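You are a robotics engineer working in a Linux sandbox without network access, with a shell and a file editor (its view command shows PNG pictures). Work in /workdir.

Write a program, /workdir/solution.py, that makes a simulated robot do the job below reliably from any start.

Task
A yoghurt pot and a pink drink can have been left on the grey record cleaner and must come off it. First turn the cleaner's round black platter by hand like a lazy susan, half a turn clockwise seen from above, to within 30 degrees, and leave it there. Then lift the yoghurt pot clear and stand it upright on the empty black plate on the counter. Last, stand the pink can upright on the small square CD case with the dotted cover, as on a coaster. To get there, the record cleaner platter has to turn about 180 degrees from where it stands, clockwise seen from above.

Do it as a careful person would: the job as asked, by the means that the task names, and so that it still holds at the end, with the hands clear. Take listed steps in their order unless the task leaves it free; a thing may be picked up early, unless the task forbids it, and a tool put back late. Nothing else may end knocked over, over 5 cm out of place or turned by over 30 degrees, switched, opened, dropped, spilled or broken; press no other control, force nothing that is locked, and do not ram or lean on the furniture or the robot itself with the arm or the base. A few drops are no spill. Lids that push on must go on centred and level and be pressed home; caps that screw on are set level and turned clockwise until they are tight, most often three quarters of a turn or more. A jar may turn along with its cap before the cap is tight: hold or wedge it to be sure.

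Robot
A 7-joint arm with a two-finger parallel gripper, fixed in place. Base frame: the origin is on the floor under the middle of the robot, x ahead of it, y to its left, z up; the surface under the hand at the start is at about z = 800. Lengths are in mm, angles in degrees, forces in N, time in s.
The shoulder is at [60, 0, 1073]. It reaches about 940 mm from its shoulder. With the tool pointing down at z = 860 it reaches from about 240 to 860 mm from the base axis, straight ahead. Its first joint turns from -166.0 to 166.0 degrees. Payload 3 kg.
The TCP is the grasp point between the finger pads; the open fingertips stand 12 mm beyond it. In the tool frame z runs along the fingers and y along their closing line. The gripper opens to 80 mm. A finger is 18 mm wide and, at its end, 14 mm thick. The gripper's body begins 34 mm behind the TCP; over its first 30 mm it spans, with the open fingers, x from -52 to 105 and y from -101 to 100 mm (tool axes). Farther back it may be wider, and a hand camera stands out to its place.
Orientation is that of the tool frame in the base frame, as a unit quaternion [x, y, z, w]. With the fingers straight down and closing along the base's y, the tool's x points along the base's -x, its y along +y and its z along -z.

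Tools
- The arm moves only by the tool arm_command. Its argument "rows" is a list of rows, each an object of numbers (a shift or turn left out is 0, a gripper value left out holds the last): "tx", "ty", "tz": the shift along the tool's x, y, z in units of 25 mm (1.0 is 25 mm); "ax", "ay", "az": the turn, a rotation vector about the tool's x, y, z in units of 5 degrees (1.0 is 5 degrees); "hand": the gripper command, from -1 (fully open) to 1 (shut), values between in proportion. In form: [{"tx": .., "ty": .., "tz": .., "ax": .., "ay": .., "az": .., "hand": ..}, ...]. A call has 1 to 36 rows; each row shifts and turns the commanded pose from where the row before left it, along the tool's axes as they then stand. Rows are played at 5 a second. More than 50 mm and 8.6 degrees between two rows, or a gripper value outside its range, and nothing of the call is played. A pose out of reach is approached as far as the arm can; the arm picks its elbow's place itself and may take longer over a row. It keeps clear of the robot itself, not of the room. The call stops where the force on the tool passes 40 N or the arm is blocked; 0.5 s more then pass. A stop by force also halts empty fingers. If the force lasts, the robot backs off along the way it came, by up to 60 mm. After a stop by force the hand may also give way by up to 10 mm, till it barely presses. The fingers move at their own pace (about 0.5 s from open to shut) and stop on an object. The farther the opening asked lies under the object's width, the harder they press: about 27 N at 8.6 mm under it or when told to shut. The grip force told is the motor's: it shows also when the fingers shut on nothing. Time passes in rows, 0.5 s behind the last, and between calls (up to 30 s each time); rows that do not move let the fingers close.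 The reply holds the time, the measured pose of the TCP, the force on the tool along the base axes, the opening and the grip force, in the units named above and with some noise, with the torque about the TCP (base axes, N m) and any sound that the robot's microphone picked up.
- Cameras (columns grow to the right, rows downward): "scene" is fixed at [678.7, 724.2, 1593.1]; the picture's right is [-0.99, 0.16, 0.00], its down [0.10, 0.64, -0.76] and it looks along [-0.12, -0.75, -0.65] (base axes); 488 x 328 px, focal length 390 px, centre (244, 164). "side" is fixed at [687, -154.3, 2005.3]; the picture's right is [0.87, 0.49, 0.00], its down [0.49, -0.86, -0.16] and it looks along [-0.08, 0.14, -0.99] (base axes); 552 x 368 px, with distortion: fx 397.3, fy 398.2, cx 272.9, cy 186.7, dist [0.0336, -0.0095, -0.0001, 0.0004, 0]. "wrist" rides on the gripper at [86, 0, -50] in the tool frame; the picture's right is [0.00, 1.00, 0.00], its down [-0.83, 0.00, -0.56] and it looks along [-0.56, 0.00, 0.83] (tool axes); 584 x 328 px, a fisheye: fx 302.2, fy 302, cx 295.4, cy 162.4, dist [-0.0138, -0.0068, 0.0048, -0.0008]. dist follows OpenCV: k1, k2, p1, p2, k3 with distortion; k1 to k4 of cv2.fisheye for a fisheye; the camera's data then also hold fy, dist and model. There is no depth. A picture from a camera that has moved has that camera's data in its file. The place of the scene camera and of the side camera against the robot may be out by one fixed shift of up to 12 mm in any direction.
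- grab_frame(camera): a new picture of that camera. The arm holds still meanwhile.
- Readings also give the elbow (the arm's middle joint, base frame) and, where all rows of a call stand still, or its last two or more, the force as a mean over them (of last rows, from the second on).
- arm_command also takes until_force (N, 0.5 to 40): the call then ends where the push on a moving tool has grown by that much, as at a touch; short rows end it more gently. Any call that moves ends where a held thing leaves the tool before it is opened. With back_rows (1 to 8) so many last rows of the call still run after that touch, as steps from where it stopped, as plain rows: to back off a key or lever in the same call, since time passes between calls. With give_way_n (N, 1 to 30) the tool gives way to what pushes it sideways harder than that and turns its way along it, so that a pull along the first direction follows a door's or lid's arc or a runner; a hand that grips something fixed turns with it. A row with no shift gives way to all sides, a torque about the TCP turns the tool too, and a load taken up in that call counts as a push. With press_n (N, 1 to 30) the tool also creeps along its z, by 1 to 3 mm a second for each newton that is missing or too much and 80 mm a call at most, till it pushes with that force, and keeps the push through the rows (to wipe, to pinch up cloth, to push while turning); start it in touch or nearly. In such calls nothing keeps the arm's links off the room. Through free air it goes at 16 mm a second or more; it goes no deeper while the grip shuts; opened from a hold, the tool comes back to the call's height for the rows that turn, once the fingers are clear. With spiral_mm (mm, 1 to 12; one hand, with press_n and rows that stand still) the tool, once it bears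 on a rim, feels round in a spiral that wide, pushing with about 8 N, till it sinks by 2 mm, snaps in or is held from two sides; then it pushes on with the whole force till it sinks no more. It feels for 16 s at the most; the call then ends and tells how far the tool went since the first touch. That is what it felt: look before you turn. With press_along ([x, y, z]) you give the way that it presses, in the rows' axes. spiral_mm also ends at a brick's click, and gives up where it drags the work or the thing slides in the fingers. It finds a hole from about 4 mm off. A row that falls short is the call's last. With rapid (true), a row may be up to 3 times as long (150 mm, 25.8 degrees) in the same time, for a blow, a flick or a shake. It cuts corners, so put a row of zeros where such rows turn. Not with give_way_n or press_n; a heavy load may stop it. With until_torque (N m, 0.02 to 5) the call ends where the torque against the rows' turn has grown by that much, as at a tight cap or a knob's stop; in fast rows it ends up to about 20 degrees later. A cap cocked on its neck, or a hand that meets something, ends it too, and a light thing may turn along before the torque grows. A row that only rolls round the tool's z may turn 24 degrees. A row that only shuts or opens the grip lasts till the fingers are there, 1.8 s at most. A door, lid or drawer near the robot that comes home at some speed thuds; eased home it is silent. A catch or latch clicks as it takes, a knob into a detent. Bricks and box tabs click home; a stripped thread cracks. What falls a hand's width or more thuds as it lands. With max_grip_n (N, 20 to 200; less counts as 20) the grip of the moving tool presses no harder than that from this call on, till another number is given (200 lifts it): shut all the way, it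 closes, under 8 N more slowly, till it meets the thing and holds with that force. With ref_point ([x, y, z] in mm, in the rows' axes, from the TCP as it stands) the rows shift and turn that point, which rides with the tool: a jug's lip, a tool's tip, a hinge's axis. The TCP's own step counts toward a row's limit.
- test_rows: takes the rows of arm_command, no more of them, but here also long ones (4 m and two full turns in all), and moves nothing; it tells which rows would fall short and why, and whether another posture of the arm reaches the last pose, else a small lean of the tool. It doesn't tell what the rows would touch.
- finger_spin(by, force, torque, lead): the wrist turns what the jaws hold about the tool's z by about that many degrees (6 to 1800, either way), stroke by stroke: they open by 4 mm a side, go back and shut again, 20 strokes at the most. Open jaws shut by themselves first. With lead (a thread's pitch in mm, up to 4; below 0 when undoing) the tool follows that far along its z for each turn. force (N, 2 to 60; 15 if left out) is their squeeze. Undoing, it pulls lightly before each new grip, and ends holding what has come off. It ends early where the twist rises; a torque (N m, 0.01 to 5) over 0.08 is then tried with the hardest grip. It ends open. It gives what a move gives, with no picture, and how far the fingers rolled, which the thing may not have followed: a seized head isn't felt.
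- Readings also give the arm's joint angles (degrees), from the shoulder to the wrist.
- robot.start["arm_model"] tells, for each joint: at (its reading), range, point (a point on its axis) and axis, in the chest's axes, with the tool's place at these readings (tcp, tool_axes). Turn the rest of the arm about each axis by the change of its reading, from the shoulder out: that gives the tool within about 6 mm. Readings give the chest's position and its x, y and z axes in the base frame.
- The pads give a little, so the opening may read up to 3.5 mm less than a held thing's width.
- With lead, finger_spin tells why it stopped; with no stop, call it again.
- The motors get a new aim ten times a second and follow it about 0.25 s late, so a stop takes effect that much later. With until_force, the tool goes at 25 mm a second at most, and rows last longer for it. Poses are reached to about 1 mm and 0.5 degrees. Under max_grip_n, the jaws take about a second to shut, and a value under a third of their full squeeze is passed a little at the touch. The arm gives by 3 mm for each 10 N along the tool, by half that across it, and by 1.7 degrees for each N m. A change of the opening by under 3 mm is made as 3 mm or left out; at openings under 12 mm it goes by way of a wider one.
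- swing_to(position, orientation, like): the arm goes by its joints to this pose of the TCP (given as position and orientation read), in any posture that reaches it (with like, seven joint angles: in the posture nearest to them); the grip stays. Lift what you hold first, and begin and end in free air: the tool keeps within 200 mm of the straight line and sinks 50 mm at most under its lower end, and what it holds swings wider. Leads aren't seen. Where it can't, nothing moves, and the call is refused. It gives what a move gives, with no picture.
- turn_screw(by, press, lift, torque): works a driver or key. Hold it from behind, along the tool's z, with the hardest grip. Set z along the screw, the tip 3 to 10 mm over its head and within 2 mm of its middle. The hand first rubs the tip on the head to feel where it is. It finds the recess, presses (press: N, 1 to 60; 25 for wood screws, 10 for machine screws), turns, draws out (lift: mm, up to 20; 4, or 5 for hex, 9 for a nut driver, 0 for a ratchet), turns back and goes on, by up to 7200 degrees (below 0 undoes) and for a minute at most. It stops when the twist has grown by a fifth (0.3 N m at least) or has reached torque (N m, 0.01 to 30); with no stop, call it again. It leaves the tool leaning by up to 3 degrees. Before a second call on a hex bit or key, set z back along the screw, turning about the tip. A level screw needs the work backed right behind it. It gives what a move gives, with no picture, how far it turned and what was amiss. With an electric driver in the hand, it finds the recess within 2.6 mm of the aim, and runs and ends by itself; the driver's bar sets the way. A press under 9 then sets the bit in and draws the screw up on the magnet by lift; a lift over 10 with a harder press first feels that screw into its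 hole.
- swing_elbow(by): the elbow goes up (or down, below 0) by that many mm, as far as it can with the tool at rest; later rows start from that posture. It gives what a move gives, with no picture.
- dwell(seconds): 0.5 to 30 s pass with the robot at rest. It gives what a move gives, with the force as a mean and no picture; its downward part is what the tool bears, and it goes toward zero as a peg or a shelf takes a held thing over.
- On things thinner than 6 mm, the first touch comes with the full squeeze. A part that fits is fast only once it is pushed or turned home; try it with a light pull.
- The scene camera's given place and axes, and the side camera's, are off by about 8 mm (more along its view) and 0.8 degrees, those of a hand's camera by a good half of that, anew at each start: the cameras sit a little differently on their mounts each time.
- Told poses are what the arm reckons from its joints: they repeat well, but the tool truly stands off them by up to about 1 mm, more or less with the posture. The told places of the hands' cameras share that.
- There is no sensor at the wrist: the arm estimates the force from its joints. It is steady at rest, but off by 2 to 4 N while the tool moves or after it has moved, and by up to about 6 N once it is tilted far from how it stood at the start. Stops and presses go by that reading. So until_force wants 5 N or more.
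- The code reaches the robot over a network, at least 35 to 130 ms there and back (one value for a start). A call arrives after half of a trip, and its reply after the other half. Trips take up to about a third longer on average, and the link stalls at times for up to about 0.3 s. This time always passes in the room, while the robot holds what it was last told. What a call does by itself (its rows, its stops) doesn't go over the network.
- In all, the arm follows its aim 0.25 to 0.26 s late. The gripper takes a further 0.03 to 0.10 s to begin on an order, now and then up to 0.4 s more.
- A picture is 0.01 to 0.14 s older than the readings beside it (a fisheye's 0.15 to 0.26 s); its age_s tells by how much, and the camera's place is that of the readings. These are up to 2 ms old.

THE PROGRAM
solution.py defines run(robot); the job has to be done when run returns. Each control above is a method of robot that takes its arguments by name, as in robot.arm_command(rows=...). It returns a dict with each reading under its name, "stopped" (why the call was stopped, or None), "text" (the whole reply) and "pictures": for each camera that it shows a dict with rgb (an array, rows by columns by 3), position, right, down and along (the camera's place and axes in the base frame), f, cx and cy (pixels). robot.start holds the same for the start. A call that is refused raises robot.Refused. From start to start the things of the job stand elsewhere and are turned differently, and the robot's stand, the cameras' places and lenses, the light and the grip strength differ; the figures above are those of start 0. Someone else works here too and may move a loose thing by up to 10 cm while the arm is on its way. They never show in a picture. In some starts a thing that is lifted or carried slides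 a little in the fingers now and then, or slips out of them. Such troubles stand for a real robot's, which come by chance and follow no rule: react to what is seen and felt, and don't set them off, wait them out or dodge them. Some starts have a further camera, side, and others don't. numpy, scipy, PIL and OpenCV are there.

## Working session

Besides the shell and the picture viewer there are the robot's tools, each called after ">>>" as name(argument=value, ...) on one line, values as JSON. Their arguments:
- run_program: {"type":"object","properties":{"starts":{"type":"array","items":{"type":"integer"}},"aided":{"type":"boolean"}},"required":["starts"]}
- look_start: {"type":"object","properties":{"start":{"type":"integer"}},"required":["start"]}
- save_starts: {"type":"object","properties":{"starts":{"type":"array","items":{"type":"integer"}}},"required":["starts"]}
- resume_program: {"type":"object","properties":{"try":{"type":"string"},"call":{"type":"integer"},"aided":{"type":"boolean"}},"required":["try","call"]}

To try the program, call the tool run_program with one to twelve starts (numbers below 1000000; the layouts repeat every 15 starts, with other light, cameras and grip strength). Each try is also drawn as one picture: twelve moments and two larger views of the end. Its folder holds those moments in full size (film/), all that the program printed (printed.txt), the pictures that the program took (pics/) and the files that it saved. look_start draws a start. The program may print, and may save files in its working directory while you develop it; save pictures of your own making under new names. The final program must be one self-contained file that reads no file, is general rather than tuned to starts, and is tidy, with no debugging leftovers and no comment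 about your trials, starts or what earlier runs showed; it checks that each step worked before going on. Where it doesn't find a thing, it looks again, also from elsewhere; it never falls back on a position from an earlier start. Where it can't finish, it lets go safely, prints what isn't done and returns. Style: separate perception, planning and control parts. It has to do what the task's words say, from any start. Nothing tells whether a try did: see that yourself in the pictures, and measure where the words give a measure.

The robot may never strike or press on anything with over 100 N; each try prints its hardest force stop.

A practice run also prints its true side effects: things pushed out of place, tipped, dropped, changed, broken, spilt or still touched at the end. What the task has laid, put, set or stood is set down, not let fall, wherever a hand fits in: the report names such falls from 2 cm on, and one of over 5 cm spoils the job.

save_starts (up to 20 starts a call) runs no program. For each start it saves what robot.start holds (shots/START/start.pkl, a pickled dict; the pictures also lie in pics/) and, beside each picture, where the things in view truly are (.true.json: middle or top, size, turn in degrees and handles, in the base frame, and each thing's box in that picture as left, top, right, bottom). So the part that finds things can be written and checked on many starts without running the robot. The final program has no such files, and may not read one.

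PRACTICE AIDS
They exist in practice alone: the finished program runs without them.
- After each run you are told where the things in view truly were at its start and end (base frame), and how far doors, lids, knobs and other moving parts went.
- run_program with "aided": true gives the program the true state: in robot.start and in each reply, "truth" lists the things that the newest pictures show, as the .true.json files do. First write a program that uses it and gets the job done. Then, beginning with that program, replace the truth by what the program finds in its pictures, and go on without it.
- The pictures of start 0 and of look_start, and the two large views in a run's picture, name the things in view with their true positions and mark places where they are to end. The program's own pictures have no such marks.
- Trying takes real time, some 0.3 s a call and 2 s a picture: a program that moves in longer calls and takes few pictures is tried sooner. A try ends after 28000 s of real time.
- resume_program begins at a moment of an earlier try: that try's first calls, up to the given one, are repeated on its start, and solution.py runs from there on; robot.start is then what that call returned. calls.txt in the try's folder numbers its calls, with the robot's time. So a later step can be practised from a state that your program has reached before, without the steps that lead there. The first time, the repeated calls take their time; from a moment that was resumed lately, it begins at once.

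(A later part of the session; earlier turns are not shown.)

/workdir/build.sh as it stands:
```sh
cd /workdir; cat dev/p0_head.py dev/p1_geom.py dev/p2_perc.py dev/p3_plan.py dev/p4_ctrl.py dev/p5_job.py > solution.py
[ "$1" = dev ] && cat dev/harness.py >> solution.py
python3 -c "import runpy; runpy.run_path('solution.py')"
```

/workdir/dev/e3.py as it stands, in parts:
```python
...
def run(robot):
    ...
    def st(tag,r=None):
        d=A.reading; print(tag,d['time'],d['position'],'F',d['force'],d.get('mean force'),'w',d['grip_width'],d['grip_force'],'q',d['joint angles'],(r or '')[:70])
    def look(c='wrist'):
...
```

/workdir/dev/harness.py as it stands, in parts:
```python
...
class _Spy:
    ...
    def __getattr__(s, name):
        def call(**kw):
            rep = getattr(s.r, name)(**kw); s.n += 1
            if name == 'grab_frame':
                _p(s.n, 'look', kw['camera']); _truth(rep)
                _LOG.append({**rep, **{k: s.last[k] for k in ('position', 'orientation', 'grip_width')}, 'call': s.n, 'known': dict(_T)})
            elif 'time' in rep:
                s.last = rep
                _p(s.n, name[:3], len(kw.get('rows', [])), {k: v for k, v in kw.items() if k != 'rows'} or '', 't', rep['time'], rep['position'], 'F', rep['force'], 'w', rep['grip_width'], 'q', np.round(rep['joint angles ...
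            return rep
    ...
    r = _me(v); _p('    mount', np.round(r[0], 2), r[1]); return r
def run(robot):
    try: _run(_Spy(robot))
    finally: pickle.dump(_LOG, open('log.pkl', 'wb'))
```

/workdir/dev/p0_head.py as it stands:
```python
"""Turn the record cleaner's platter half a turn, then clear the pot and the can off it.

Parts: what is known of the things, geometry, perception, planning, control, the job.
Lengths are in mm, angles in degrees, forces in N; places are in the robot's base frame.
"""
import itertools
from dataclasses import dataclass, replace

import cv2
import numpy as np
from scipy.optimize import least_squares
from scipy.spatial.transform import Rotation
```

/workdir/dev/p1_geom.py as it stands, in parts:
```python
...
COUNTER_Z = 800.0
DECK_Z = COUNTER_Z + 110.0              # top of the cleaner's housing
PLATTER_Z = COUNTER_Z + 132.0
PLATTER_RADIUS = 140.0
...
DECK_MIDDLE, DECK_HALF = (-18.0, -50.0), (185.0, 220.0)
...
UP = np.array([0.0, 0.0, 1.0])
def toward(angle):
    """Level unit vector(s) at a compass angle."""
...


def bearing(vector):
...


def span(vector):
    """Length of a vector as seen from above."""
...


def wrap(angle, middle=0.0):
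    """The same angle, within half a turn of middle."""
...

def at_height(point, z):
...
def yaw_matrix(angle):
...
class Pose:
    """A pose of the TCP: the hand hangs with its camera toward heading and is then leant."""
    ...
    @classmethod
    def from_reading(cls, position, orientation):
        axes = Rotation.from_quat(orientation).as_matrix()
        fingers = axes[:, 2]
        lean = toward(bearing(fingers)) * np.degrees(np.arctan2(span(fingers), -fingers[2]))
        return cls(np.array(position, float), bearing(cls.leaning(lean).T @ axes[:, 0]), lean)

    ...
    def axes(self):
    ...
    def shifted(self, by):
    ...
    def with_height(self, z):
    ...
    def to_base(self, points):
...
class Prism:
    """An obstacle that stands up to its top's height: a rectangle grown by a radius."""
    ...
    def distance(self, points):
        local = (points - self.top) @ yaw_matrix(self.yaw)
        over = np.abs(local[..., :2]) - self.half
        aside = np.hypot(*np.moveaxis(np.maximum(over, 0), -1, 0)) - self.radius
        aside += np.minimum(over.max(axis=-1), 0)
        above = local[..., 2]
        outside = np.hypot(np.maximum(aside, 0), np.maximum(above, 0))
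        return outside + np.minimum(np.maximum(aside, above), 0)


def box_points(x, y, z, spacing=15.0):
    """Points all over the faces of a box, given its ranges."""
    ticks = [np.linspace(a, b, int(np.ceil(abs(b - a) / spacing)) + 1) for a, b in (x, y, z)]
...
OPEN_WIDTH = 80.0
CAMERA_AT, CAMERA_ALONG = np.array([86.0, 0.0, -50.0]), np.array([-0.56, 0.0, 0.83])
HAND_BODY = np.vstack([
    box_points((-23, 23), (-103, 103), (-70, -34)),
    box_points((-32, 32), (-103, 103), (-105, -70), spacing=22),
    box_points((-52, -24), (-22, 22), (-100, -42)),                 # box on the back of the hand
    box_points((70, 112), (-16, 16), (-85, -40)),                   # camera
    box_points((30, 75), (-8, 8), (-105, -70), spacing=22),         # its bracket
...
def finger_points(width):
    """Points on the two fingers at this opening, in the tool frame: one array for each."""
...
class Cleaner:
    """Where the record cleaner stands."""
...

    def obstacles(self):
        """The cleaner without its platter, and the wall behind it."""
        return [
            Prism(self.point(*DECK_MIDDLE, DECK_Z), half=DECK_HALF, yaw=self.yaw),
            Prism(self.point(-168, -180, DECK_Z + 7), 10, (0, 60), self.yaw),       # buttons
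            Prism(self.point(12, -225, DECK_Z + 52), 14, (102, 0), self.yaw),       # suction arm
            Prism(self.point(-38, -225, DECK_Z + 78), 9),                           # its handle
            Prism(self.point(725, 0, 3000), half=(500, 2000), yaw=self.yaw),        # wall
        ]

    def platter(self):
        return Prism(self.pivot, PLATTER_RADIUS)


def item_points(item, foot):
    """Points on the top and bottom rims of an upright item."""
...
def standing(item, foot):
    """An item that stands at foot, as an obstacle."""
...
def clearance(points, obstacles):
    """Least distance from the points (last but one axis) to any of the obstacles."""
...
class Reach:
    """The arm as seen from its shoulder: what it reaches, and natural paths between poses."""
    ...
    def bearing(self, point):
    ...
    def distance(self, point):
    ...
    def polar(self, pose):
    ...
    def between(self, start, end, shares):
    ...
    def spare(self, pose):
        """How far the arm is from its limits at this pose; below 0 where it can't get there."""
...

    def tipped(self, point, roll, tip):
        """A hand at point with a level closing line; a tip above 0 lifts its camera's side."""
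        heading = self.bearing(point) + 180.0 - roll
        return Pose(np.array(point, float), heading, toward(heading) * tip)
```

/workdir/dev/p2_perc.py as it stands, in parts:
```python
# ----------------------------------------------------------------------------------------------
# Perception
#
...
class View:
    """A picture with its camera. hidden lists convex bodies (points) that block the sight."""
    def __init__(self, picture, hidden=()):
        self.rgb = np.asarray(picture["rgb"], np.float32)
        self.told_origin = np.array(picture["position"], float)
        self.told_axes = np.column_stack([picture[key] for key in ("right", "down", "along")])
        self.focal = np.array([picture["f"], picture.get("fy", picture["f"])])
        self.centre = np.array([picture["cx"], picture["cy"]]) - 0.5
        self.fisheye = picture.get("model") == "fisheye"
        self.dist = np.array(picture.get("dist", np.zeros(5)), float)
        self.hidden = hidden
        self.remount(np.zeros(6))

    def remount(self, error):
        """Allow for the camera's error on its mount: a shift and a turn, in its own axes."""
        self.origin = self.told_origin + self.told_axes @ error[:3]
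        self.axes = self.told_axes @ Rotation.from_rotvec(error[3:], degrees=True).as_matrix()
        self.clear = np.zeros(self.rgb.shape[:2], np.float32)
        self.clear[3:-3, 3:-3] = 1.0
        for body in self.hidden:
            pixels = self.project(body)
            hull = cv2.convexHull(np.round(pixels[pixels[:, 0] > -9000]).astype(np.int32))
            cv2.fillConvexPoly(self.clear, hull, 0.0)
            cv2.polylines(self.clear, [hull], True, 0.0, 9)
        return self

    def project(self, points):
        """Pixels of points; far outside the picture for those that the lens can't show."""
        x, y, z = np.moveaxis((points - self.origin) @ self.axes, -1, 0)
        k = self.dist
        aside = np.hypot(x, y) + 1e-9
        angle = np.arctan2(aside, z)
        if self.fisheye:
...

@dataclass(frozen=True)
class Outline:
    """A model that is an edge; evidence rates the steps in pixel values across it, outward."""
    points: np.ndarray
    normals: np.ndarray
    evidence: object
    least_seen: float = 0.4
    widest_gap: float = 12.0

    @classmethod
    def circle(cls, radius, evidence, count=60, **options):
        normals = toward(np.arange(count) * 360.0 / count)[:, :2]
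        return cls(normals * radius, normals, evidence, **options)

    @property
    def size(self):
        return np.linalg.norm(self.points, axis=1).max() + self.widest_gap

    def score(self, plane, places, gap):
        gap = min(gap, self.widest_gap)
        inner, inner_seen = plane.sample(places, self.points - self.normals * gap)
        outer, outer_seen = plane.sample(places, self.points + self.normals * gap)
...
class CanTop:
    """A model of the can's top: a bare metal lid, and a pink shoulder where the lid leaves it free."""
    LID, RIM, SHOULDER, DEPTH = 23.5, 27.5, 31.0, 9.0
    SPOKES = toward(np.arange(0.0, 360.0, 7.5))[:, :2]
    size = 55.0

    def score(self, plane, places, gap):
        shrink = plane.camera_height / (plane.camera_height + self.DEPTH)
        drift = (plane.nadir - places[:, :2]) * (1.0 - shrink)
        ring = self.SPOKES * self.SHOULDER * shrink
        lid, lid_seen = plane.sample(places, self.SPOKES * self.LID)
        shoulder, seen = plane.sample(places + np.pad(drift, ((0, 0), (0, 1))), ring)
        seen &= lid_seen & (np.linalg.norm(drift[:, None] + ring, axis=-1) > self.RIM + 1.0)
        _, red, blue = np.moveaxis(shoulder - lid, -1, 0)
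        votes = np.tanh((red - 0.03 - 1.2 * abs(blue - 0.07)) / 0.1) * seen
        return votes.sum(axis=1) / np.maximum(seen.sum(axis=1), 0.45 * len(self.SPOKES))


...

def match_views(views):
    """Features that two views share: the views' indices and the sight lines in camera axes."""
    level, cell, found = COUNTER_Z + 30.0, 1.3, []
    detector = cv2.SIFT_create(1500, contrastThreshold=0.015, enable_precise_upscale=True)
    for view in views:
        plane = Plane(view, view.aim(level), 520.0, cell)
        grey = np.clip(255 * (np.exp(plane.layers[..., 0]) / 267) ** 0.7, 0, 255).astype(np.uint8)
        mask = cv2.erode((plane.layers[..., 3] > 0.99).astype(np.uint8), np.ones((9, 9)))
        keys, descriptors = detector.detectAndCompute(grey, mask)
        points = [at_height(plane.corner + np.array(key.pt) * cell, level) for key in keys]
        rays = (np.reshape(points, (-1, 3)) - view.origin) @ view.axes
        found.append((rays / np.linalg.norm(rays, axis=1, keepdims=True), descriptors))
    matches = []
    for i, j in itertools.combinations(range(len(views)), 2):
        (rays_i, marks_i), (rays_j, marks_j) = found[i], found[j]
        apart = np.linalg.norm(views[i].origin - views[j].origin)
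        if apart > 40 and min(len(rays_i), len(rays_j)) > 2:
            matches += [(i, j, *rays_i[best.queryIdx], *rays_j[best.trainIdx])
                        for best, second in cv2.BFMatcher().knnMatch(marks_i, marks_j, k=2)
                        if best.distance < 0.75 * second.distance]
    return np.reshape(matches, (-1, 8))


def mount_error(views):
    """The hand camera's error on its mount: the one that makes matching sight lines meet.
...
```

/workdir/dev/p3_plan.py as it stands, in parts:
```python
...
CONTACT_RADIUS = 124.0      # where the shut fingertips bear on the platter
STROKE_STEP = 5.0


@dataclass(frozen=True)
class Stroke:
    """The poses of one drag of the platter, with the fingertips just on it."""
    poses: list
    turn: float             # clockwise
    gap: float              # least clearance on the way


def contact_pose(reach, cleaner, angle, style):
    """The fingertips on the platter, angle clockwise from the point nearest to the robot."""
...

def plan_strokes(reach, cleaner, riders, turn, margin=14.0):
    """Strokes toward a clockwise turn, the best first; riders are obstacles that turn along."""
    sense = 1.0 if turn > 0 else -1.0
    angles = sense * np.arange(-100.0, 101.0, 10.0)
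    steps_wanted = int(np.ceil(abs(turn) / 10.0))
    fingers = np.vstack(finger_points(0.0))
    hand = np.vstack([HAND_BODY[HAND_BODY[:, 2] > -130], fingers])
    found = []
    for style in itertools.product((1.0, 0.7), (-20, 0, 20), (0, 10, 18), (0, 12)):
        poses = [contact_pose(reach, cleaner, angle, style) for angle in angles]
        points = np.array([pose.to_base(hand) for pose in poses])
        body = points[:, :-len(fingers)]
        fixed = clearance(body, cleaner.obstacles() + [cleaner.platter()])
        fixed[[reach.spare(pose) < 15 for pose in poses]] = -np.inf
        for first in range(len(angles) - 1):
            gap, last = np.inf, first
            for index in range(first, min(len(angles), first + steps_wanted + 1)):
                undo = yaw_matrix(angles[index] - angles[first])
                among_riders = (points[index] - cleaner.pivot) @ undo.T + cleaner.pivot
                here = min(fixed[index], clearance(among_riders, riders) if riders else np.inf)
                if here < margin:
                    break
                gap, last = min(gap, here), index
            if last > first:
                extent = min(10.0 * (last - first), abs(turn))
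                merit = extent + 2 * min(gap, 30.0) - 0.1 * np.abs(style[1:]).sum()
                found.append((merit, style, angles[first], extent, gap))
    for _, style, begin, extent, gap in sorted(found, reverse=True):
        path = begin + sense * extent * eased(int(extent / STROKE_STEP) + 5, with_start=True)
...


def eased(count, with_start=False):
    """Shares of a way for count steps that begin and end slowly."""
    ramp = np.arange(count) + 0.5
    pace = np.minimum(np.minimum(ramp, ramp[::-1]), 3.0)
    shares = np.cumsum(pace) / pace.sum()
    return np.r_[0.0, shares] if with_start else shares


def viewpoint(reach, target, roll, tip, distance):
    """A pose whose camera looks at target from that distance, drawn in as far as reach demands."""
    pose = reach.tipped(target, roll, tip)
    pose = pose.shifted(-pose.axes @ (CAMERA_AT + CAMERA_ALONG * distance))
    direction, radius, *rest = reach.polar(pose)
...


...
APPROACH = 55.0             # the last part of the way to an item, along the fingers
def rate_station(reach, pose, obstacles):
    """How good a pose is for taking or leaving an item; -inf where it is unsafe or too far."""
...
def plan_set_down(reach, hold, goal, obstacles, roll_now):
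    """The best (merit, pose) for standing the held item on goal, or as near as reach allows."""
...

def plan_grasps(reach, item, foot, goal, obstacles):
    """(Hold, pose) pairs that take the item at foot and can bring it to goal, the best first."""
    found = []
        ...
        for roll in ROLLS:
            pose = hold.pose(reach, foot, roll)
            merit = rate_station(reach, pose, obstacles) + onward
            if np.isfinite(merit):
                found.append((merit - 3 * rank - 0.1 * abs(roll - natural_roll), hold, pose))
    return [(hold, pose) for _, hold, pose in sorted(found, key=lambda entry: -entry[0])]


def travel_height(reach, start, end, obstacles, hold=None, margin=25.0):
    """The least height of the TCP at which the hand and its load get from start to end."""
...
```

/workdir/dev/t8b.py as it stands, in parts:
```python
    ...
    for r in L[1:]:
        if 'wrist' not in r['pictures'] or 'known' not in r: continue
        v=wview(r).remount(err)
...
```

```bash
cd /workdir && python3 - <<'E'
p='dev/p1_geom.py'; s=open(p).read()
old=s[s.index("@dataclass(frozen=True)\nclass Item"):s.index("# ----------------------------------------------------------------------------------------------\n# Geometry")]
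s=s.replace(old,'''@dataclass(frozen=True)
class Item:
    """An upright round thing that is to be moved."""
    name: str
    radius: float
    height: float
    hold_depth: float       # how far under its top the pads take it
    hold_width: float       # its width there
    squeeze: tuple          # the least force that holds it well and the most that it may be given
    tips: tuple             # leans of the hand that it can be held with, the best first
    goal: str
    play: float             # how far off its goal's middle it still stands wholly on it


POT = Item("yoghurt pot", radius=34.5, height=67.0, hold_depth=17.0, hold_width=62.0,
           squeeze=(10.0, 20.0), tips=(0, -8, -15, -22, 15, 30), goal="black plate", play=35.0)
CAN = Item("pink can", radius=33.0, height=115.0, hold_depth=21.0, hold_width=66.5,
           squeeze=(18.0, 25.0), tips=(45, 50, 38, 30, 15, 0, -15), goal="CD case", play=30.0)


''')
s=s.replace('''    def obstacles(self):
        """The cleaner without its platter, and the wall behind it."""
        return [
            Prism(self.point(*DECK_MIDDLE, DECK_Z), half=DECK_HALF, yaw=self.yaw),
''','''    def housing(self):
        return Prism(self.point(*DECK_MIDDLE, DECK_Z), half=DECK_HALF, yaw=self.yaw)

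    def platter(self):
        return Prism(self.pivot, PLATTER_RADIUS)

    def obstacles(self):
        """The cleaner and the wall behind it."""
        return [
            self.housing(), self.platter(),
''')
s=s.replace('''        ]

    def platter(self):
        return Prism(self.pivot, PLATTER_RADIUS)
''','''        ]
''')
s=s.replace('''        return outside + np.minimum(np.maximum(aside, above), 0)
''','''        return outside + np.minimum(np.maximum(aside, above), 0)

    def covers(self, point):
        return self.distance(at_height(point, self.top[2] - 1.0)) < 0
''')
s=s.replace('''    def tipped(self''','''    def drawn_in(self, pose, spare=8.0):
        """The pose, moved toward the shoulder or away from it as far as the arm needs."""
        direction, distance, *rest = self.polar(pose)
        for shift in sorted(np.arange(-400.0, 200.0, 4.0), key=abs):
            if distance + shift > 200:
                nearer = self.pose(direction, distance + shift, *rest)
                if self.spare(nearer) >= spare:
                    return nearer
        return pose

    def tipped(self''')
open(p,'w').write(s)

p='dev/p2_perc.py'; s=open(p).read()
s=s.replace('''        self.hidden = hidden
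        self.remount(np.zeros(6))
''','''        self.hidden = list(hidden)
        self.remount(np.zeros(6))
''')
s=s.replace('''        for body in self.hidden:
            pixels = self.project(body)
            hull = cv2.convexHull(np.round(pixels[pixels[:, 0] > -9000]).astype(np.int32))
            cv2.fillConvexPoly(self.clear, hull, 0.0)
            cv2.polylines(self.clear, [hull], True, 0.0, 9)
        return self
''','''        for body in self.hidden:
            self.blank_out(body)
        return self

    def blank_out(self, body):
        """Have the part of the picture that a convex body fills ignored."""
        pixels = self.project(body)
        pixels = np.round(pixels[pixels[:, 0] > -9000]).astype(np.int32)
        if len(pixels):
            hull = cv2.convexHull(pixels)
            cv2.fillConvexPoly(self.clear, hull, 0.0)
            cv2.polylines(self.clear, [hull], True, 0.0, 9)
''')
s=s.replace('''    """A model of the can's top: a bare metal lid, and a pink shoulder where the lid leaves it free."""''','''    """A model of the can's top: a metal lid, and a pink shoulder where the lid doesn't hide it."""''')
s=s.replace('''def match_views(views):''','''SIGHT_ITEM = {POT: sight_pot, CAN: sight_can}
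SIGHT_GOAL = {POT: sight_plate, CAN: sight_case}


def best_sighting(sight, views, near, within):
    """The most believable sighting in these views, or None."""
    sightings = [sight(view, near, within) for view in views]
    return max((s for s in sightings if s.belief >= 1), key=lambda s: s.belief, default=None)


def turn_between(before, after, expected):
    """How far the platter went clockwise, by its riders' offsets from its middle.

    Someone may have moved a rider, so the two are trusted where they agree with each other,
    and otherwise the one that is nearest to the expected turn.
    """
    def turn(old, new):
        return wrap(bearing(old) - bearing(new), expected)

    kept = [item for item in before if item in after
            and abs(span(before[item]) - span(after[item])) < 8]
    if len(kept) == 2:
        together = turn(before[CAN] - before[POT], after[CAN] - after[POT])
        if all(span(yaw_matrix(-together) @ before[item] - after[item]) < 10 for item in kept):
            return together
    turns = [turn(before[item], after[item]) for item in kept if span(before[item]) > 25]
    return min(turns, key=lambda angle: abs(angle - expected), default=expected)


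def match_views(views):''')
s=s.rstrip()+'''


class Scene:
    """Where the things were last seen."""

    def __init__(self):
        self.cleaner = None
        self.feet = {}          # where each item stands
        self.goals = {}         # where each item is to stand

    def obstacles(self, but=()):
        fixed = [Prism(UP * COUNTER_Z, 2000.0)] + (self.cleaner.obstacles() if self.cleaner else [])
        return fixed + [standing(item, foot) for item, foot in self.feet.items() if item not in but]

    def level_at(self, point):
        """The height at which an item would stand at this point."""
        tops = [self.cleaner.platter(), self.cleaner.housing()]
        tops += [Prism(goal, 70.0) for goal in self.goals.values()]
        return max((top.top[2] for top in tops if top.covers(point)), default=COUNTER_Z)

    def riders(self):
        """The items on the platter, with their offsets from its middle."""
        return {item: foot - self.cleaner.pivot for item, foot in self.feet.items()
                if self.cleaner.platter().covers(foot)}

    def miss(self, item):
        """How far an item stands from the middle of its goal."""
        return span(self.feet[item] - self.goals[item])

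    def note_cleaner(self, views, near, within, unless_within=0.0):
        """Update the cleaner's place from these views; tells whether they show it."""
        found = best_sighting(sight_cleaner, views, near, within)
        if found and span(found.position - near) >= unless_within:
            self.cleaner = Cleaner(found.position, found.yaw)
        return bool(found)

    def note_goal(self, item, views, near, within):
        """Update the place of an item's goal from these views; tells whether they show it."""
        found = best_sighting(SIGHT_GOAL[item], views, near, within)
        if found:
            self.goals[item] = found.position
        return bool(found)

    def note_item(self, item, view, near, within):
        """Update an item's place from a view; tells whether it shows the item standing."""
        for level in dict.fromkeys((near[2], PLATTER_Z, DECK_Z, COUNTER_Z + 5.0)):
            if level > view.origin[2] - item.height - 40.0:
                continue
            found = best_sighting(SIGHT_ITEM[item], [view], at_height(near, level), within)
            if found and abs(self.level_at(found.position) - level) <= 10:
                self.feet[item] = at_height(found.position, self.level_at(found.position))
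                return True
        return False


'''
open(p,'w').write(s)

p='dev/p3_plan.py'; s=open(p).read()
s=s.replace('''def plan_strokes(reach, cleaner, riders, turn, margin=14.0):
    """Strokes toward a clockwise turn, the best first; riders are obstacles that turn along."""
''','''def plan_stroke(reach, scene, turn, margin):
    """The best stroke toward a clockwise turn that clears all by margin, or None."""
    cleaner, riding = scene.cleaner, scene.riders()
    riders = [standing(item, scene.feet[item]) for item in riding]
''')
s=s.replace("clearance(body, cleaner.obstacles() + [cleaner.platter()])","clearance(body, scene.obstacles(but=riding))")
old=s[s.index("                found.append((merit, style, angles[first], extent, gap))"):s.index("def eased")]
s=s.replace(old,'''                found.append((merit, style, angles[first], extent))
    if not found:
        return None
    _, style, begin, extent = max(found)
    path = begin + sense * extent * np.r_[0.0, eased(int(extent / STROKE_STEP) + 5)]
    return Stroke([contact_pose(reach, cleaner, angle, style) for angle in path], sense * extent)


''')
s=s.replace("    gap: float              # least clearance on the way\n","")
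s=s.replace("def eased(count, with_start=False):","def eased(count):").replace('''    shares = np.cumsum(pace) / pace.sum()
    return np.r_[0.0, shares] if with_start else shares
''','''    return np.cumsum(pace) / pace.sum()
''')
old=s[s.index("    pose = pose.shifted(-pose.axes @ (CAMERA_AT"):s.index("@dataclass(frozen=True)\nclass Hold")]
s=s.replace(old,'''    return reach.drawn_in(pose.shifted(-pose.axes @ (CAMERA_AT + CAMERA_ALONG * distance)), 25.0)


''')
old=s[s.index("def travel_height"):]
s=s.replace(old,'''def plan_travel(reach, start, end, obstacles, hold, margin=25.0):
    """Waypoints up, across and down to end, or to the nearest clear pose over it; or None.

    Things on the counter that aren't known are taken to be as tall as the cleaner's housing.
    """
    obstacles = obstacles + [Prism(UP * DECK_Z, 2000.0)]
    hand = np.vstack([HAND_BODY, *finger_points(OPEN_WIDTH)])

    def clear(poses):
        points = [pose.to_base(hand) for pose in poses]
        points += [item_points(hold.item, hold.foot(pose)) for pose in poses if hold]
        return clearance(np.vstack(points), obstacles) >= margin

    def raised(pose, z):
        return reach.drawn_in(pose.with_height(max(z, pose.position[2])))

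    heights = np.arange(min(start.position[2], end.position[2]), CEILING, 12.0)
    end = next((raised(end, z) for z in heights if clear([raised(end, z)])), None)
    for z in heights if end else ():
        first, last = raised(start, z), raised(end, z)
        if clear(reach.between(first, last, np.linspace(0, 1, 25))):
            return first, last, end
    return None


''')
s=s.replace('''STROKE_STEP = 5.0
''','''STROKE_STEP = 5.0
CEILING = 1320.0            # the TCP's greatest height on its ways
''')
open(p,'w').write(s)
E
cat > dev/p4_ctrl.py <<'E'
# ----------------------------------------------------------------------------------------------
# Control
# ----------------------------------------------------------------------------------------------

class Setback(Exception):
    """A step did not go as planned."""


class Arm:
    """Moves the hand along poses and keeps the newest readings."""
    ROWS_PER_CALL = 36

    def __init__(self, robot):
        self.robot = robot
        self.reading = robot.start
        shoulder = np.add(robot.start["chest position"], robot.start["arm_model"]["point"][1])
        self.reach = Reach(shoulder)
        self.opening = OPEN_WIDTH       # what the fingers were last asked for

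    @property
    def pose(self):
        return Pose.from_reading(self.reading["position"], self.reading["orientation"])

    @property
    def roll(self):
        return self.reach.polar(self.pose)[3]

    @property
    def width(self):
        return self.reading["grip_width"]

    @property
    def holding(self):
        """Whether something keeps the fingers apart."""
        return self.width > self.opening + 0.8 and self.reading["grip_force"] > 3

    def call(self, control, **arguments):
        try:
            self.reading = control(**arguments)
        except self.robot.Refused as refusal:
            raise Setback(f"the robot refused ({refusal})") from refusal
        return self.reading["stopped"]

    def rows(self, poses):
        rows, last = [], self.pose
        for pose in poses:
            shift = (pose.position - last.position) @ last.axes / 25.0
            turn = Rotation.from_matrix(last.axes.T @ pose.axes).as_rotvec(degrees=True) / 5.0
            values = [*shift.tolist(), *turn.tolist(), 1.0 - 2.0 * self.opening / OPEN_WIDTH]
            rows.append(dict(zip(("tx", "ty", "tz", "ax", "ay", "az", "hand"), values)))
            last = pose
        return rows

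    def play(self, poses, **options):
        """Run through the poses, one a row; returns why the arm stopped early, or None."""
        rows = self.rows(poses)
        for first in range(0, len(rows), self.ROWS_PER_CALL):
            last = min(first + self.ROWS_PER_CALL, len(rows))
            stopped = self.call(self.robot.arm_command, rows=rows[first:last], **options)
            if stopped:
                return stopped
            if np.linalg.norm(self.pose.position - poses[last - 1].position) > 15:
                return "it fell short"
        return None

    def path(self, start, end, step, turn):
        """Poses from start to end, at most step and turn apart."""
        probes = self.reach.between(start, end, np.linspace(0, 1, 9))
        rate = max(max(np.linalg.norm(b.position - a.position) / step,
                       np.degrees(Rotation.from_matrix(a.axes.T @ b.axes).magnitude()) / turn)
                   for a, b in zip(probes, probes[1:]))
        if rate < 0.005:
            return [end]
        return self.reach.between(start, end, eased(int(np.ceil(rate * 8)) + 3))

    def move(self, *waypoints, step=42.0, turn=7.5, precision=3.0):
        """Go through free air by way of these poses, and come to rest."""
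        end = waypoints[-1]
        for _ in range(2):
            poses = []
            for first, last in zip((self.pose,) + waypoints, waypoints):
                poses += self.path(first, last, step, turn)
            stopped = self.play(poses + [end])
            if stopped:
                raise Setback(f"the arm was stopped ({stopped})")
            if np.linalg.norm(self.pose.position - end.position) < precision:
                return
            waypoints = (end,)

    def feel(self, end, step=2.0, force=6.0):
        """Creep straight toward a pose; tells whether the hand touched something on the way."""
        start = self.pose.position
        count = max(1, int(np.ceil(np.linalg.norm(end.position - start) / step)))
        way = [replace(end, position=start + (end.position - start) * share)
               for share in np.arange(1, count + 1) / count]
        stopped = self.play(way, until_force=force)
        if stopped and "as much as was asked" not in stopped:
            raise Setback(f"the arm was stopped ({stopped})")
        return bool(stopped)

    def touch_down(self, end, expected_z):
        """Sink toward a pose till something bears; a touch well above expected_z is tried twice."""
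        touched_at = np.inf
        while self.feel(end):
            z = self.pose.position[2]
            if z < expected_z + 2.0 or z > touched_at - 1.0:
                return True
            touched_at = z
        return False

    def set_fingers(self, opening, most=20.0):
        self.opening = opening
        self.call(self.robot.arm_command, rows=self.rows([self.pose] * 4), max_grip_n=most)

    def grasp(self, item):
        """Close on an item no harder than needed; tells whether the fingers have it."""
        enough, most = item.squeeze
        for under in (3.5, 6.5, 9.5):
            self.set_fingers(item.hold_width - under, most)
            if self.reading["grip_force"] >= enough:
                break
        return self.holding and abs(self.width - item.hold_width) < 4.5

    def right_elbow(self):
        """Bring the elbow back over the arm where it has swung far out to one side."""
        left = toward(self.reach.bearing(self.pose.position) + 90.0)
        if abs((self.reading["elbow"] - self.reach.shoulder) @ left) > 130:
            with suppress(Setback):
                self.call(self.robot.swing_elbow, by=200.0)


class Eyes:
    """Takes pictures, and allows for the hand camera's error on its mount."""

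    def __init__(self, robot, arm):
        self.robot, self.arm = robot, arm
        self.mount_error = np.zeros(6)
        self.fixed_cameras = [name for name in robot.start["pictures"] if name != "wrist"]

    def hand_view(self, picture, hold=None):
        pose = self.arm.pose
        hidden = [pose.to_base(finger) for finger in finger_points(self.arm.width)]
        if hold:
            hidden.append(item_points(hold.item, hold.foot(pose)))
        return View(picture, hidden).remount(self.mount_error)

    def at_start(self):
        pictures = self.robot.start["pictures"]
        return [self.hand_view(pictures["wrist"])] + [View(pictures[c]) for c in self.fixed_cameras]

    def look(self, hold=None):
        return self.hand_view(self.robot.grab_frame(camera="wrist")["pictures"]["wrist"], hold)

    def from_afar(self):
        """New views of the fixed cameras, one by one; they place things only roughly."""
        for name in self.fixed_cameras:
            yield View(self.robot.grab_frame(camera=name)["pictures"][name])

    def calibrate(self, views):
        """Find the mount's error from these views and correct them; tells whether that worked."""
        error, agreeing = mount_error(views)
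        if agreeing < 60:
            return False
        self.mount_error = error
        for view in views:
            view.remount(error)
        return True


E
sed -i 's/^import itertools$/import itertools\nfrom contextlib import suppress/' dev/p0_head.py
cat > dev/p5_job.py <<'E'
# ----------------------------------------------------------------------------------------------
# The job
# ----------------------------------------------------------------------------------------------

HALF_TURN = 180.0
NEARBY = 140.0              # how far from its last place a thing is looked for first
UNMOVED = 8.0               # a thing that is seen within this of its last place hasn't been moved
SIDES = ((-90, 14), (-180, 34), (60, 14), (0, 0))       # roll and tip of the hand for a look


class Job:
    """The steps of the job; each raises Setback where it doesn't work out."""

    def __init__(self, robot):
        self.arm = Arm(robot)
        self.reach = self.arm.reach
        self.eyes = Eyes(robot, self.arm)
        self.scene = Scene()
        self.hold = None
        self.taken_from = None
        self.turned = 0.0

    # Getting about

    def go(self, end):
        """Bring the hand to a pose, or as near over it as is clear."""
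        self.arm.right_elbow()
        way = plan_travel(self.reach, self.arm.pose, end, self.scene.obstacles(), self.hold)
        if way is None:
            raise Setback("there is no clear way for the hand")
        self.arm.move(*way, **({"step": 32.0, "turn": 6.0} if self.hold else {}))

    def view_of(self, target, roll, tip, distance):
        self.go(viewpoint(self.reach, target, roll, tip, distance))
        return self.eyes.look(self.hold)

    def views_of(self, target):
        """Views of a place from several sides, one by one and the handiest first."""
        for roll, tip in sorted(SIDES, key=lambda side: abs(side[0] - self.arm.roll)):
            yield self.view_of(target, roll, tip, 360.0)

    def sweep(self, near):
        """Views of the whole counter from high up, one by one."""
        for offset in (0, 40, -40, -75):
            self.go(self.reach.pose(self.reach.bearing(near) + offset, 480.0, 1240.0, lean_out=-10))
            yield self.eyes.look(self.hold)

    def views_all_over(self, near):
        return itertools.chain(self.eyes.from_afar(), self.sweep(near))

    # Finding things

    def survey(self):
        """Find the cleaner, calibrate the hand's camera and find the two goals."""
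        scene, views, here = self.scene, self.eyes.at_start(), self.arm.pose.position
        if not (scene.note_cleaner(views, self.reach.shoulder, 1000.0)
                or any(scene.note_cleaner([v], here, 700.0) for v in self.views_all_over(here))):
            raise Setback("the record cleaner was not found")
        views = self.calibrate(views[:1])
        pivot = scene.cleaner.pivot
        if not any(scene.note_cleaner([view], pivot, NEARBY)
                   for view in itertools.chain(views[-1:], self.views_of(pivot))):
            raise Setback("the record cleaner was not found from close by")
        for item, offset in ((POT, (-300, -100)), (CAN, (0, -500))):
            near = scene.cleaner.point(*offset, COUNTER_Z)
            if not scene.note_goal(item, views[1:], near, 330.0):
                self.find_goal(item, near)

    def calibrate(self, views):
        """Look over the cleaner and the counter till the views tell the camera's mount."""
        point = self.scene.cleaner.point
        rounds = [[(point(-280, -80, COUNTER_Z), 0, 12, 520),
                   (point(-60, 0, DECK_Z), -60, 8, 400),
                   (point(-120, 60, DECK_Z), -120, 18, 400),
                   (point(-100, -430, COUNTER_Z), -180, 34, 470),
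                   (point(0, 0, PLATTER_Z), -180, 34, 360)],
                  [(point(-120, -160, DECK_Z), -180, 40, 330),
                   (point(-120, -160, DECK_Z), -90, 10, 330),
                   (point(-120, 0, DECK_Z), 0, 0, 380),
                   (point(0, 0, PLATTER_Z), -170, 30, 340)]]
        for stations in rounds:
            views = views + [self.view_of(*station) for station in stations]
            if self.eyes.calibrate(views):
                return views
        raise Setback("the hand's camera could not be calibrated")

    def find_goal(self, item, near):
        """Look for an item's goal all over the counter."""
        if not any(self.scene.note_goal(item, [v], near, 600.0) for v in self.views_all_over(near)):
            raise Setback(f"the {item.goal} was not found")

    def find_item(self, item, near):
        """Look for a standing item about a place, then farther afield; returns the view of it."""
        for views, within in ((self.views_of(near), 1.5 * NEARBY), (self.sweep(near), 450.0)):
            for view in views:
                if self.scene.note_item(item, view, near, within):
                    return view
        raise Setback(f"the {item.name} was not found standing anywhere")

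    def find_riders(self):
        """Look at the cleaner till both items are seen; returns the platter's riders."""
        scene, missing = self.scene, [POT, CAN]
        for view in self.views_of(scene.cleaner.pivot):
            scene.note_cleaner([view], scene.cleaner.pivot, NEARBY, unless_within=15.0)
            missing = [item for item in missing
                       if not scene.note_item(item, view, scene.cleaner.pivot, NEARBY)]
            if not missing:
                break
        for item in missing:
            self.find_item(item, scene.cleaner.pivot)
        return scene.riders()

    # Turning the platter

    def turn_platter(self):
        """Stroke the platter round, measuring its turn by the things that ride on it."""
        self.arm.set_fingers(0.0)
        self.find_riders()
        for _ in range(12):
            rest = HALF_TURN - self.turned
            if abs(rest) <= 10:
                break
            stroke = (plan_stroke(self.reach, self.scene, rest, margin=14.0)
                      or plan_stroke(self.reach, self.scene, rest, margin=6.0))
            if stroke is None:
                break
            before, driven = self.scene.riders(), 0.0
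            with reported():
                driven = self.drag(stroke)
            self.turned += turn_between(before, self.find_riders(), driven)
        self.arm.set_fingers(OPEN_WIDTH)
        if abs(HALF_TURN - self.turned) > 25:
            raise Setback(f"the platter has turned by {self.turned:.0f} degrees")

    def drag(self, stroke):
        """Press the fingertips on the platter and draw it along; returns the hand's turn."""
        first, pivot = stroke.poses[0], self.scene.cleaner.pivot
        self.go(first.shifted(UP * 200))
        view = self.eyes.look()
        for item, foot in list(self.scene.feet.items()):
            self.scene.note_item(item, view, foot, NEARBY)
            if span(self.scene.feet[item] - foot) > 1.5 * UNMOVED:
                raise Setback(f"the {item.name} has been moved")
        self.arm.move(first.shifted(UP * 140), first.shifted(UP * 12))
        touched = self.arm.touch_down(first.shifted(-UP * 8), first.position[2])
        level = UP * (self.arm.pose.position[2] - first.position[2])
        if not touched or level[2] > 7:
            raise Setback("the fingers did not meet the platter")
        self.arm.play([pose.shifted(level) for pose in [first] + stroke.poses], press_n=8.0)
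        driven = bearing(first.position - pivot) - bearing(self.arm.pose.position - pivot)
        with reported():
            self.arm.move(self.arm.pose.shifted(UP * 25), step=10.0, precision=12.0)
        return wrap(driven, stroke.turn / 2)

    # Moving an item

    def transfer(self, item):
        """Stand an item on its goal, and take it up again till it is seen well on it."""
        for attempt in range(8):
            with reported():
                if self.hold and not self.arm.holding:
                    self.note_loss()
                if not self.hold:
                    self.arm.set_fingers(OPEN_WIDTH)
                    if attempt and self.is_placed(item):
                        return
                    self.pick(item)
                self.put()
                if self.is_placed(item):
                    return
        raise Setback(f"the {item.name} could not be stood on the {item.goal}")

    def note_loss(self):
        """The held item has left the fingers: expect it under them."""
        foot = self.hold.foot(self.arm.pose)
        self.scene.feet[self.hold.item] = at_height(foot, self.scene.level_at(foot))
        self.hold = None

    def is_placed(self, item):
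        """Look whether an item stands well on its goal."""
        scene = self.scene
        view = self.find_item(item, scene.feet[item])
        view.blank_out(item_points(item, scene.feet[item]))
        scene.note_goal(item, [view], scene.goals[item], NEARBY)
        return scene.miss(item) <= item.play

    def pick(self, item):
        scene, foot = self.scene, self.scene.feet[item]
        grasp = plan_grasp(self.reach, item, foot, scene.goals[item], scene.obstacles(but=[item]))
        if grasp is None:
            raise Setback(f"the {item.name} can't be reached")
        hold, roll = grasp
        pose = hold.pose(self.reach, foot, roll)
        back = -pose.axes[:, 2] * APPROACH
        self.go(pose.shifted(back + UP * 70))
        for _ in range(2):
            seen = scene.note_item(item, self.eyes.look(), foot, NEARBY)
            if not seen or span(scene.feet[item] - foot) > UNMOVED:
                raise Setback(f"the {item.name} is not where it was")
            pose = hold.pose(self.reach, scene.feet[item], roll)
            self.arm.move(pose.shifted(back))
        if self.arm.feel(pose, step=5.0, force=8.0):
            raise Setback(f"the fingers met something on the way to the {item.name}")
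        if not self.arm.grasp(item):
            raise Setback(f"the fingers did not get the {item.name}")
        self.hold, self.taken_from = hold, scene.feet.pop(item)
        self.arm.move(self.arm.pose.shifted(UP * 25), step=10.0)

    def station(self, foot):
        """The hand's pose for standing the held item at foot."""
        _, pose = plan_set_down(self.reach, self.hold, foot, self.scene.obstacles(), self.arm.roll)
        if pose is None:
            raise Setback(f"there is no room for the hand to set the {self.hold.item.name} down")
        return pose

    def put(self):
        """Carry the held item to its goal, which is looked at twice on the way, and leave it."""
        scene, item = self.scene, self.hold.item
        # A hand that leans camera up sees its goal past the item only from some way back.
        looks = ((130, 130), (90, 95)) if self.hold.tip > 20 else ((0, 130), (0, 40))
        for index, (back, rise) in enumerate(looks):
            self.check_hold()
            goal = scene.goals[item]
            pose = self.station(goal)
            look_from = pose.shifted(UP * rise - toward(pose.heading) * back)
            if index == 0:
                self.go(look_from)
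            else:
                self.arm.move(look_from, step=25.0)
            if not scene.note_goal(item, [self.eyes.look(self.hold)], goal, NEARBY):
                self.find_goal(item, goal)
                raise Setback(f"the {item.goal} was not in sight")
            if span(scene.goals[item] - goal) > 3 * UNMOVED:
                raise Setback(f"the {item.goal} has been moved")
        self.set_down(self.station(scene.goals[item]))

    def check_hold(self):
        if not self.arm.holding:
            raise Setback(f"the {self.hold.item.name} has slipped out")

    def set_down(self, pose):
        """Lower the held item from above a pose till it bears, and leave it there."""
        self.arm.move(pose.shifted(UP * 50), pose.shifted(UP * 25), step=25.0)
        self.check_hold()
        if not self.arm.touch_down(pose.shifted(-UP * 6), pose.position[2]):
            raise Setback(f"the {self.hold.item.name} met nothing to stand on")
        self.release()

    def release(self):
        self.arm.set_fingers(OPEN_WIDTH)
        self.note_loss()
        pose = self.arm.pose
        self.arm.move(pose.shifted(-pose.axes[:, 2] * APPROACH), step=15.0)

    def withdraw(self):
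        """End with empty hands, clear of everything; a held item goes back to where it was."""
        if self.hold and self.arm.holding:
            with reported():
                pose = self.station(self.taken_from)
                self.go(pose.shifted(UP * 50))
                self.set_down(pose)
        with reported():
            if self.hold and self.arm.holding:
                pose = self.arm.pose
                self.arm.feel(pose.shifted(UP * (COUNTER_Z - 5.0 - self.hold.foot(pose)[2])))
                self.release()
            self.hold = None
            self.arm.set_fingers(OPEN_WIDTH)
            self.go(self.arm.pose.with_height(max(self.arm.pose.position[2], 1150.0)))


@contextmanager
def reported():
    """Tell of a setback and carry on."""
    try:
        yield
    except Setback as setback:
        print(f"Setback: {setback}.")


def run(robot):
    job = Job(robot)
    to_do = ["turn the platter half a turn clockwise"]
    to_do += [f"stand the {item.name} on the {item.goal}" for item in (POT, CAN)]
    with reported():
        job.survey()
        job.turn_platter()
        to_do.pop(0)
        for item in (POT, CAN):
            job.transfer(item)
            to_do.pop(0)
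    job.withdraw()
    print(f"Not done: {'; '.join(to_do)}." if to_do else
          f"Done; the platter has turned by {job.turned:.0f} degrees.")
E
sed -i 's/^from contextlib import suppress/from contextlib import contextmanager, suppress/' dev/p0_head.py
python3 - <<'E'
p='/workdir/dev/p3_plan.py'; s=open(p).read()
s=s.replace('''def plan_grasps(reach, item, foot, goal, obstacles):
    """(Hold, pose) pairs that take the item at foot and can bring it to goal, the best first."""''','''def plan_grasp(reach, item, foot, goal, obstacles):
    """The best (Hold, roll) that takes the item at foot and can bring it to goal, or None."""''')
s=s.replace('''            pose = hold.pose(reach, foot, roll)
            merit = rate_station(reach, pose, obstacles) + onward
''','''            merit = rate_station(reach, hold.pose(reach, foot, roll), obstacles) + onward
''')
s=s.replace("abs(roll - natural_roll), hold, pose))","abs(roll - natural_roll), hold, roll))")
s=s.replace("    return [(hold, pose) for _, hold, pose in sorted(found, key=lambda entry: -entry[0])]","    return max(found, key=lambda entry: entry[0])[1:] if found else None")
open(p,'w').write(s)
p='/workdir/dev/harness.py'; s=open(p).read()
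s=s.replace("'w', rep['grip_width'],","'w', rep['grip_width'], 'gf', rep['grip_force'],")
s=s.replace("def run(robot):\n","import builtins\ndef print(*a, **k):\n    builtins.print(*a, **k)\n    if not k: builtins.print('  >>', *a, file=_out, flush=True)\ndef run(robot):\n")
s=s.replace("('position', 'orientation', 'grip_width')","('position', 'orientation', 'grip_width', 'time')")
open(p,'w').write(s)
E
bash build.sh dev; awk 'length>100' solution.py | head -5 | cut -c1-120; python3 -m pyflakes solution.py 2>&1 | head
```

```text
_NAMES = {'sight_pot': 'yoghurt pot', 'sight_can': 'drink can', 'sight_plate': 'side plate', 'sight_case': 'compact disc
        if old and t['name'] in _NAMES.values() and (np.abs(np.subtract(old['centre'], t['centre'])).max() > 2 or abs(ol
        if old and 'platter' in t['name'] and abs(old['now'] - t['now']) > .5: _p('      TRUE platter', t['now'])
    _p('   ', sight.__name__, ' | '.join(f"{s.belief:.2f} {np.round(s.position).tolist()}" + (f" err {np.round((s.positi
        s.r, s.start, s.Refused, s.last, s.n = r, r.start, r.Refused, r.start, 0; _truth(r.start); _LOG.append(dict(r.st
python3.13: No module named pyflakes
```

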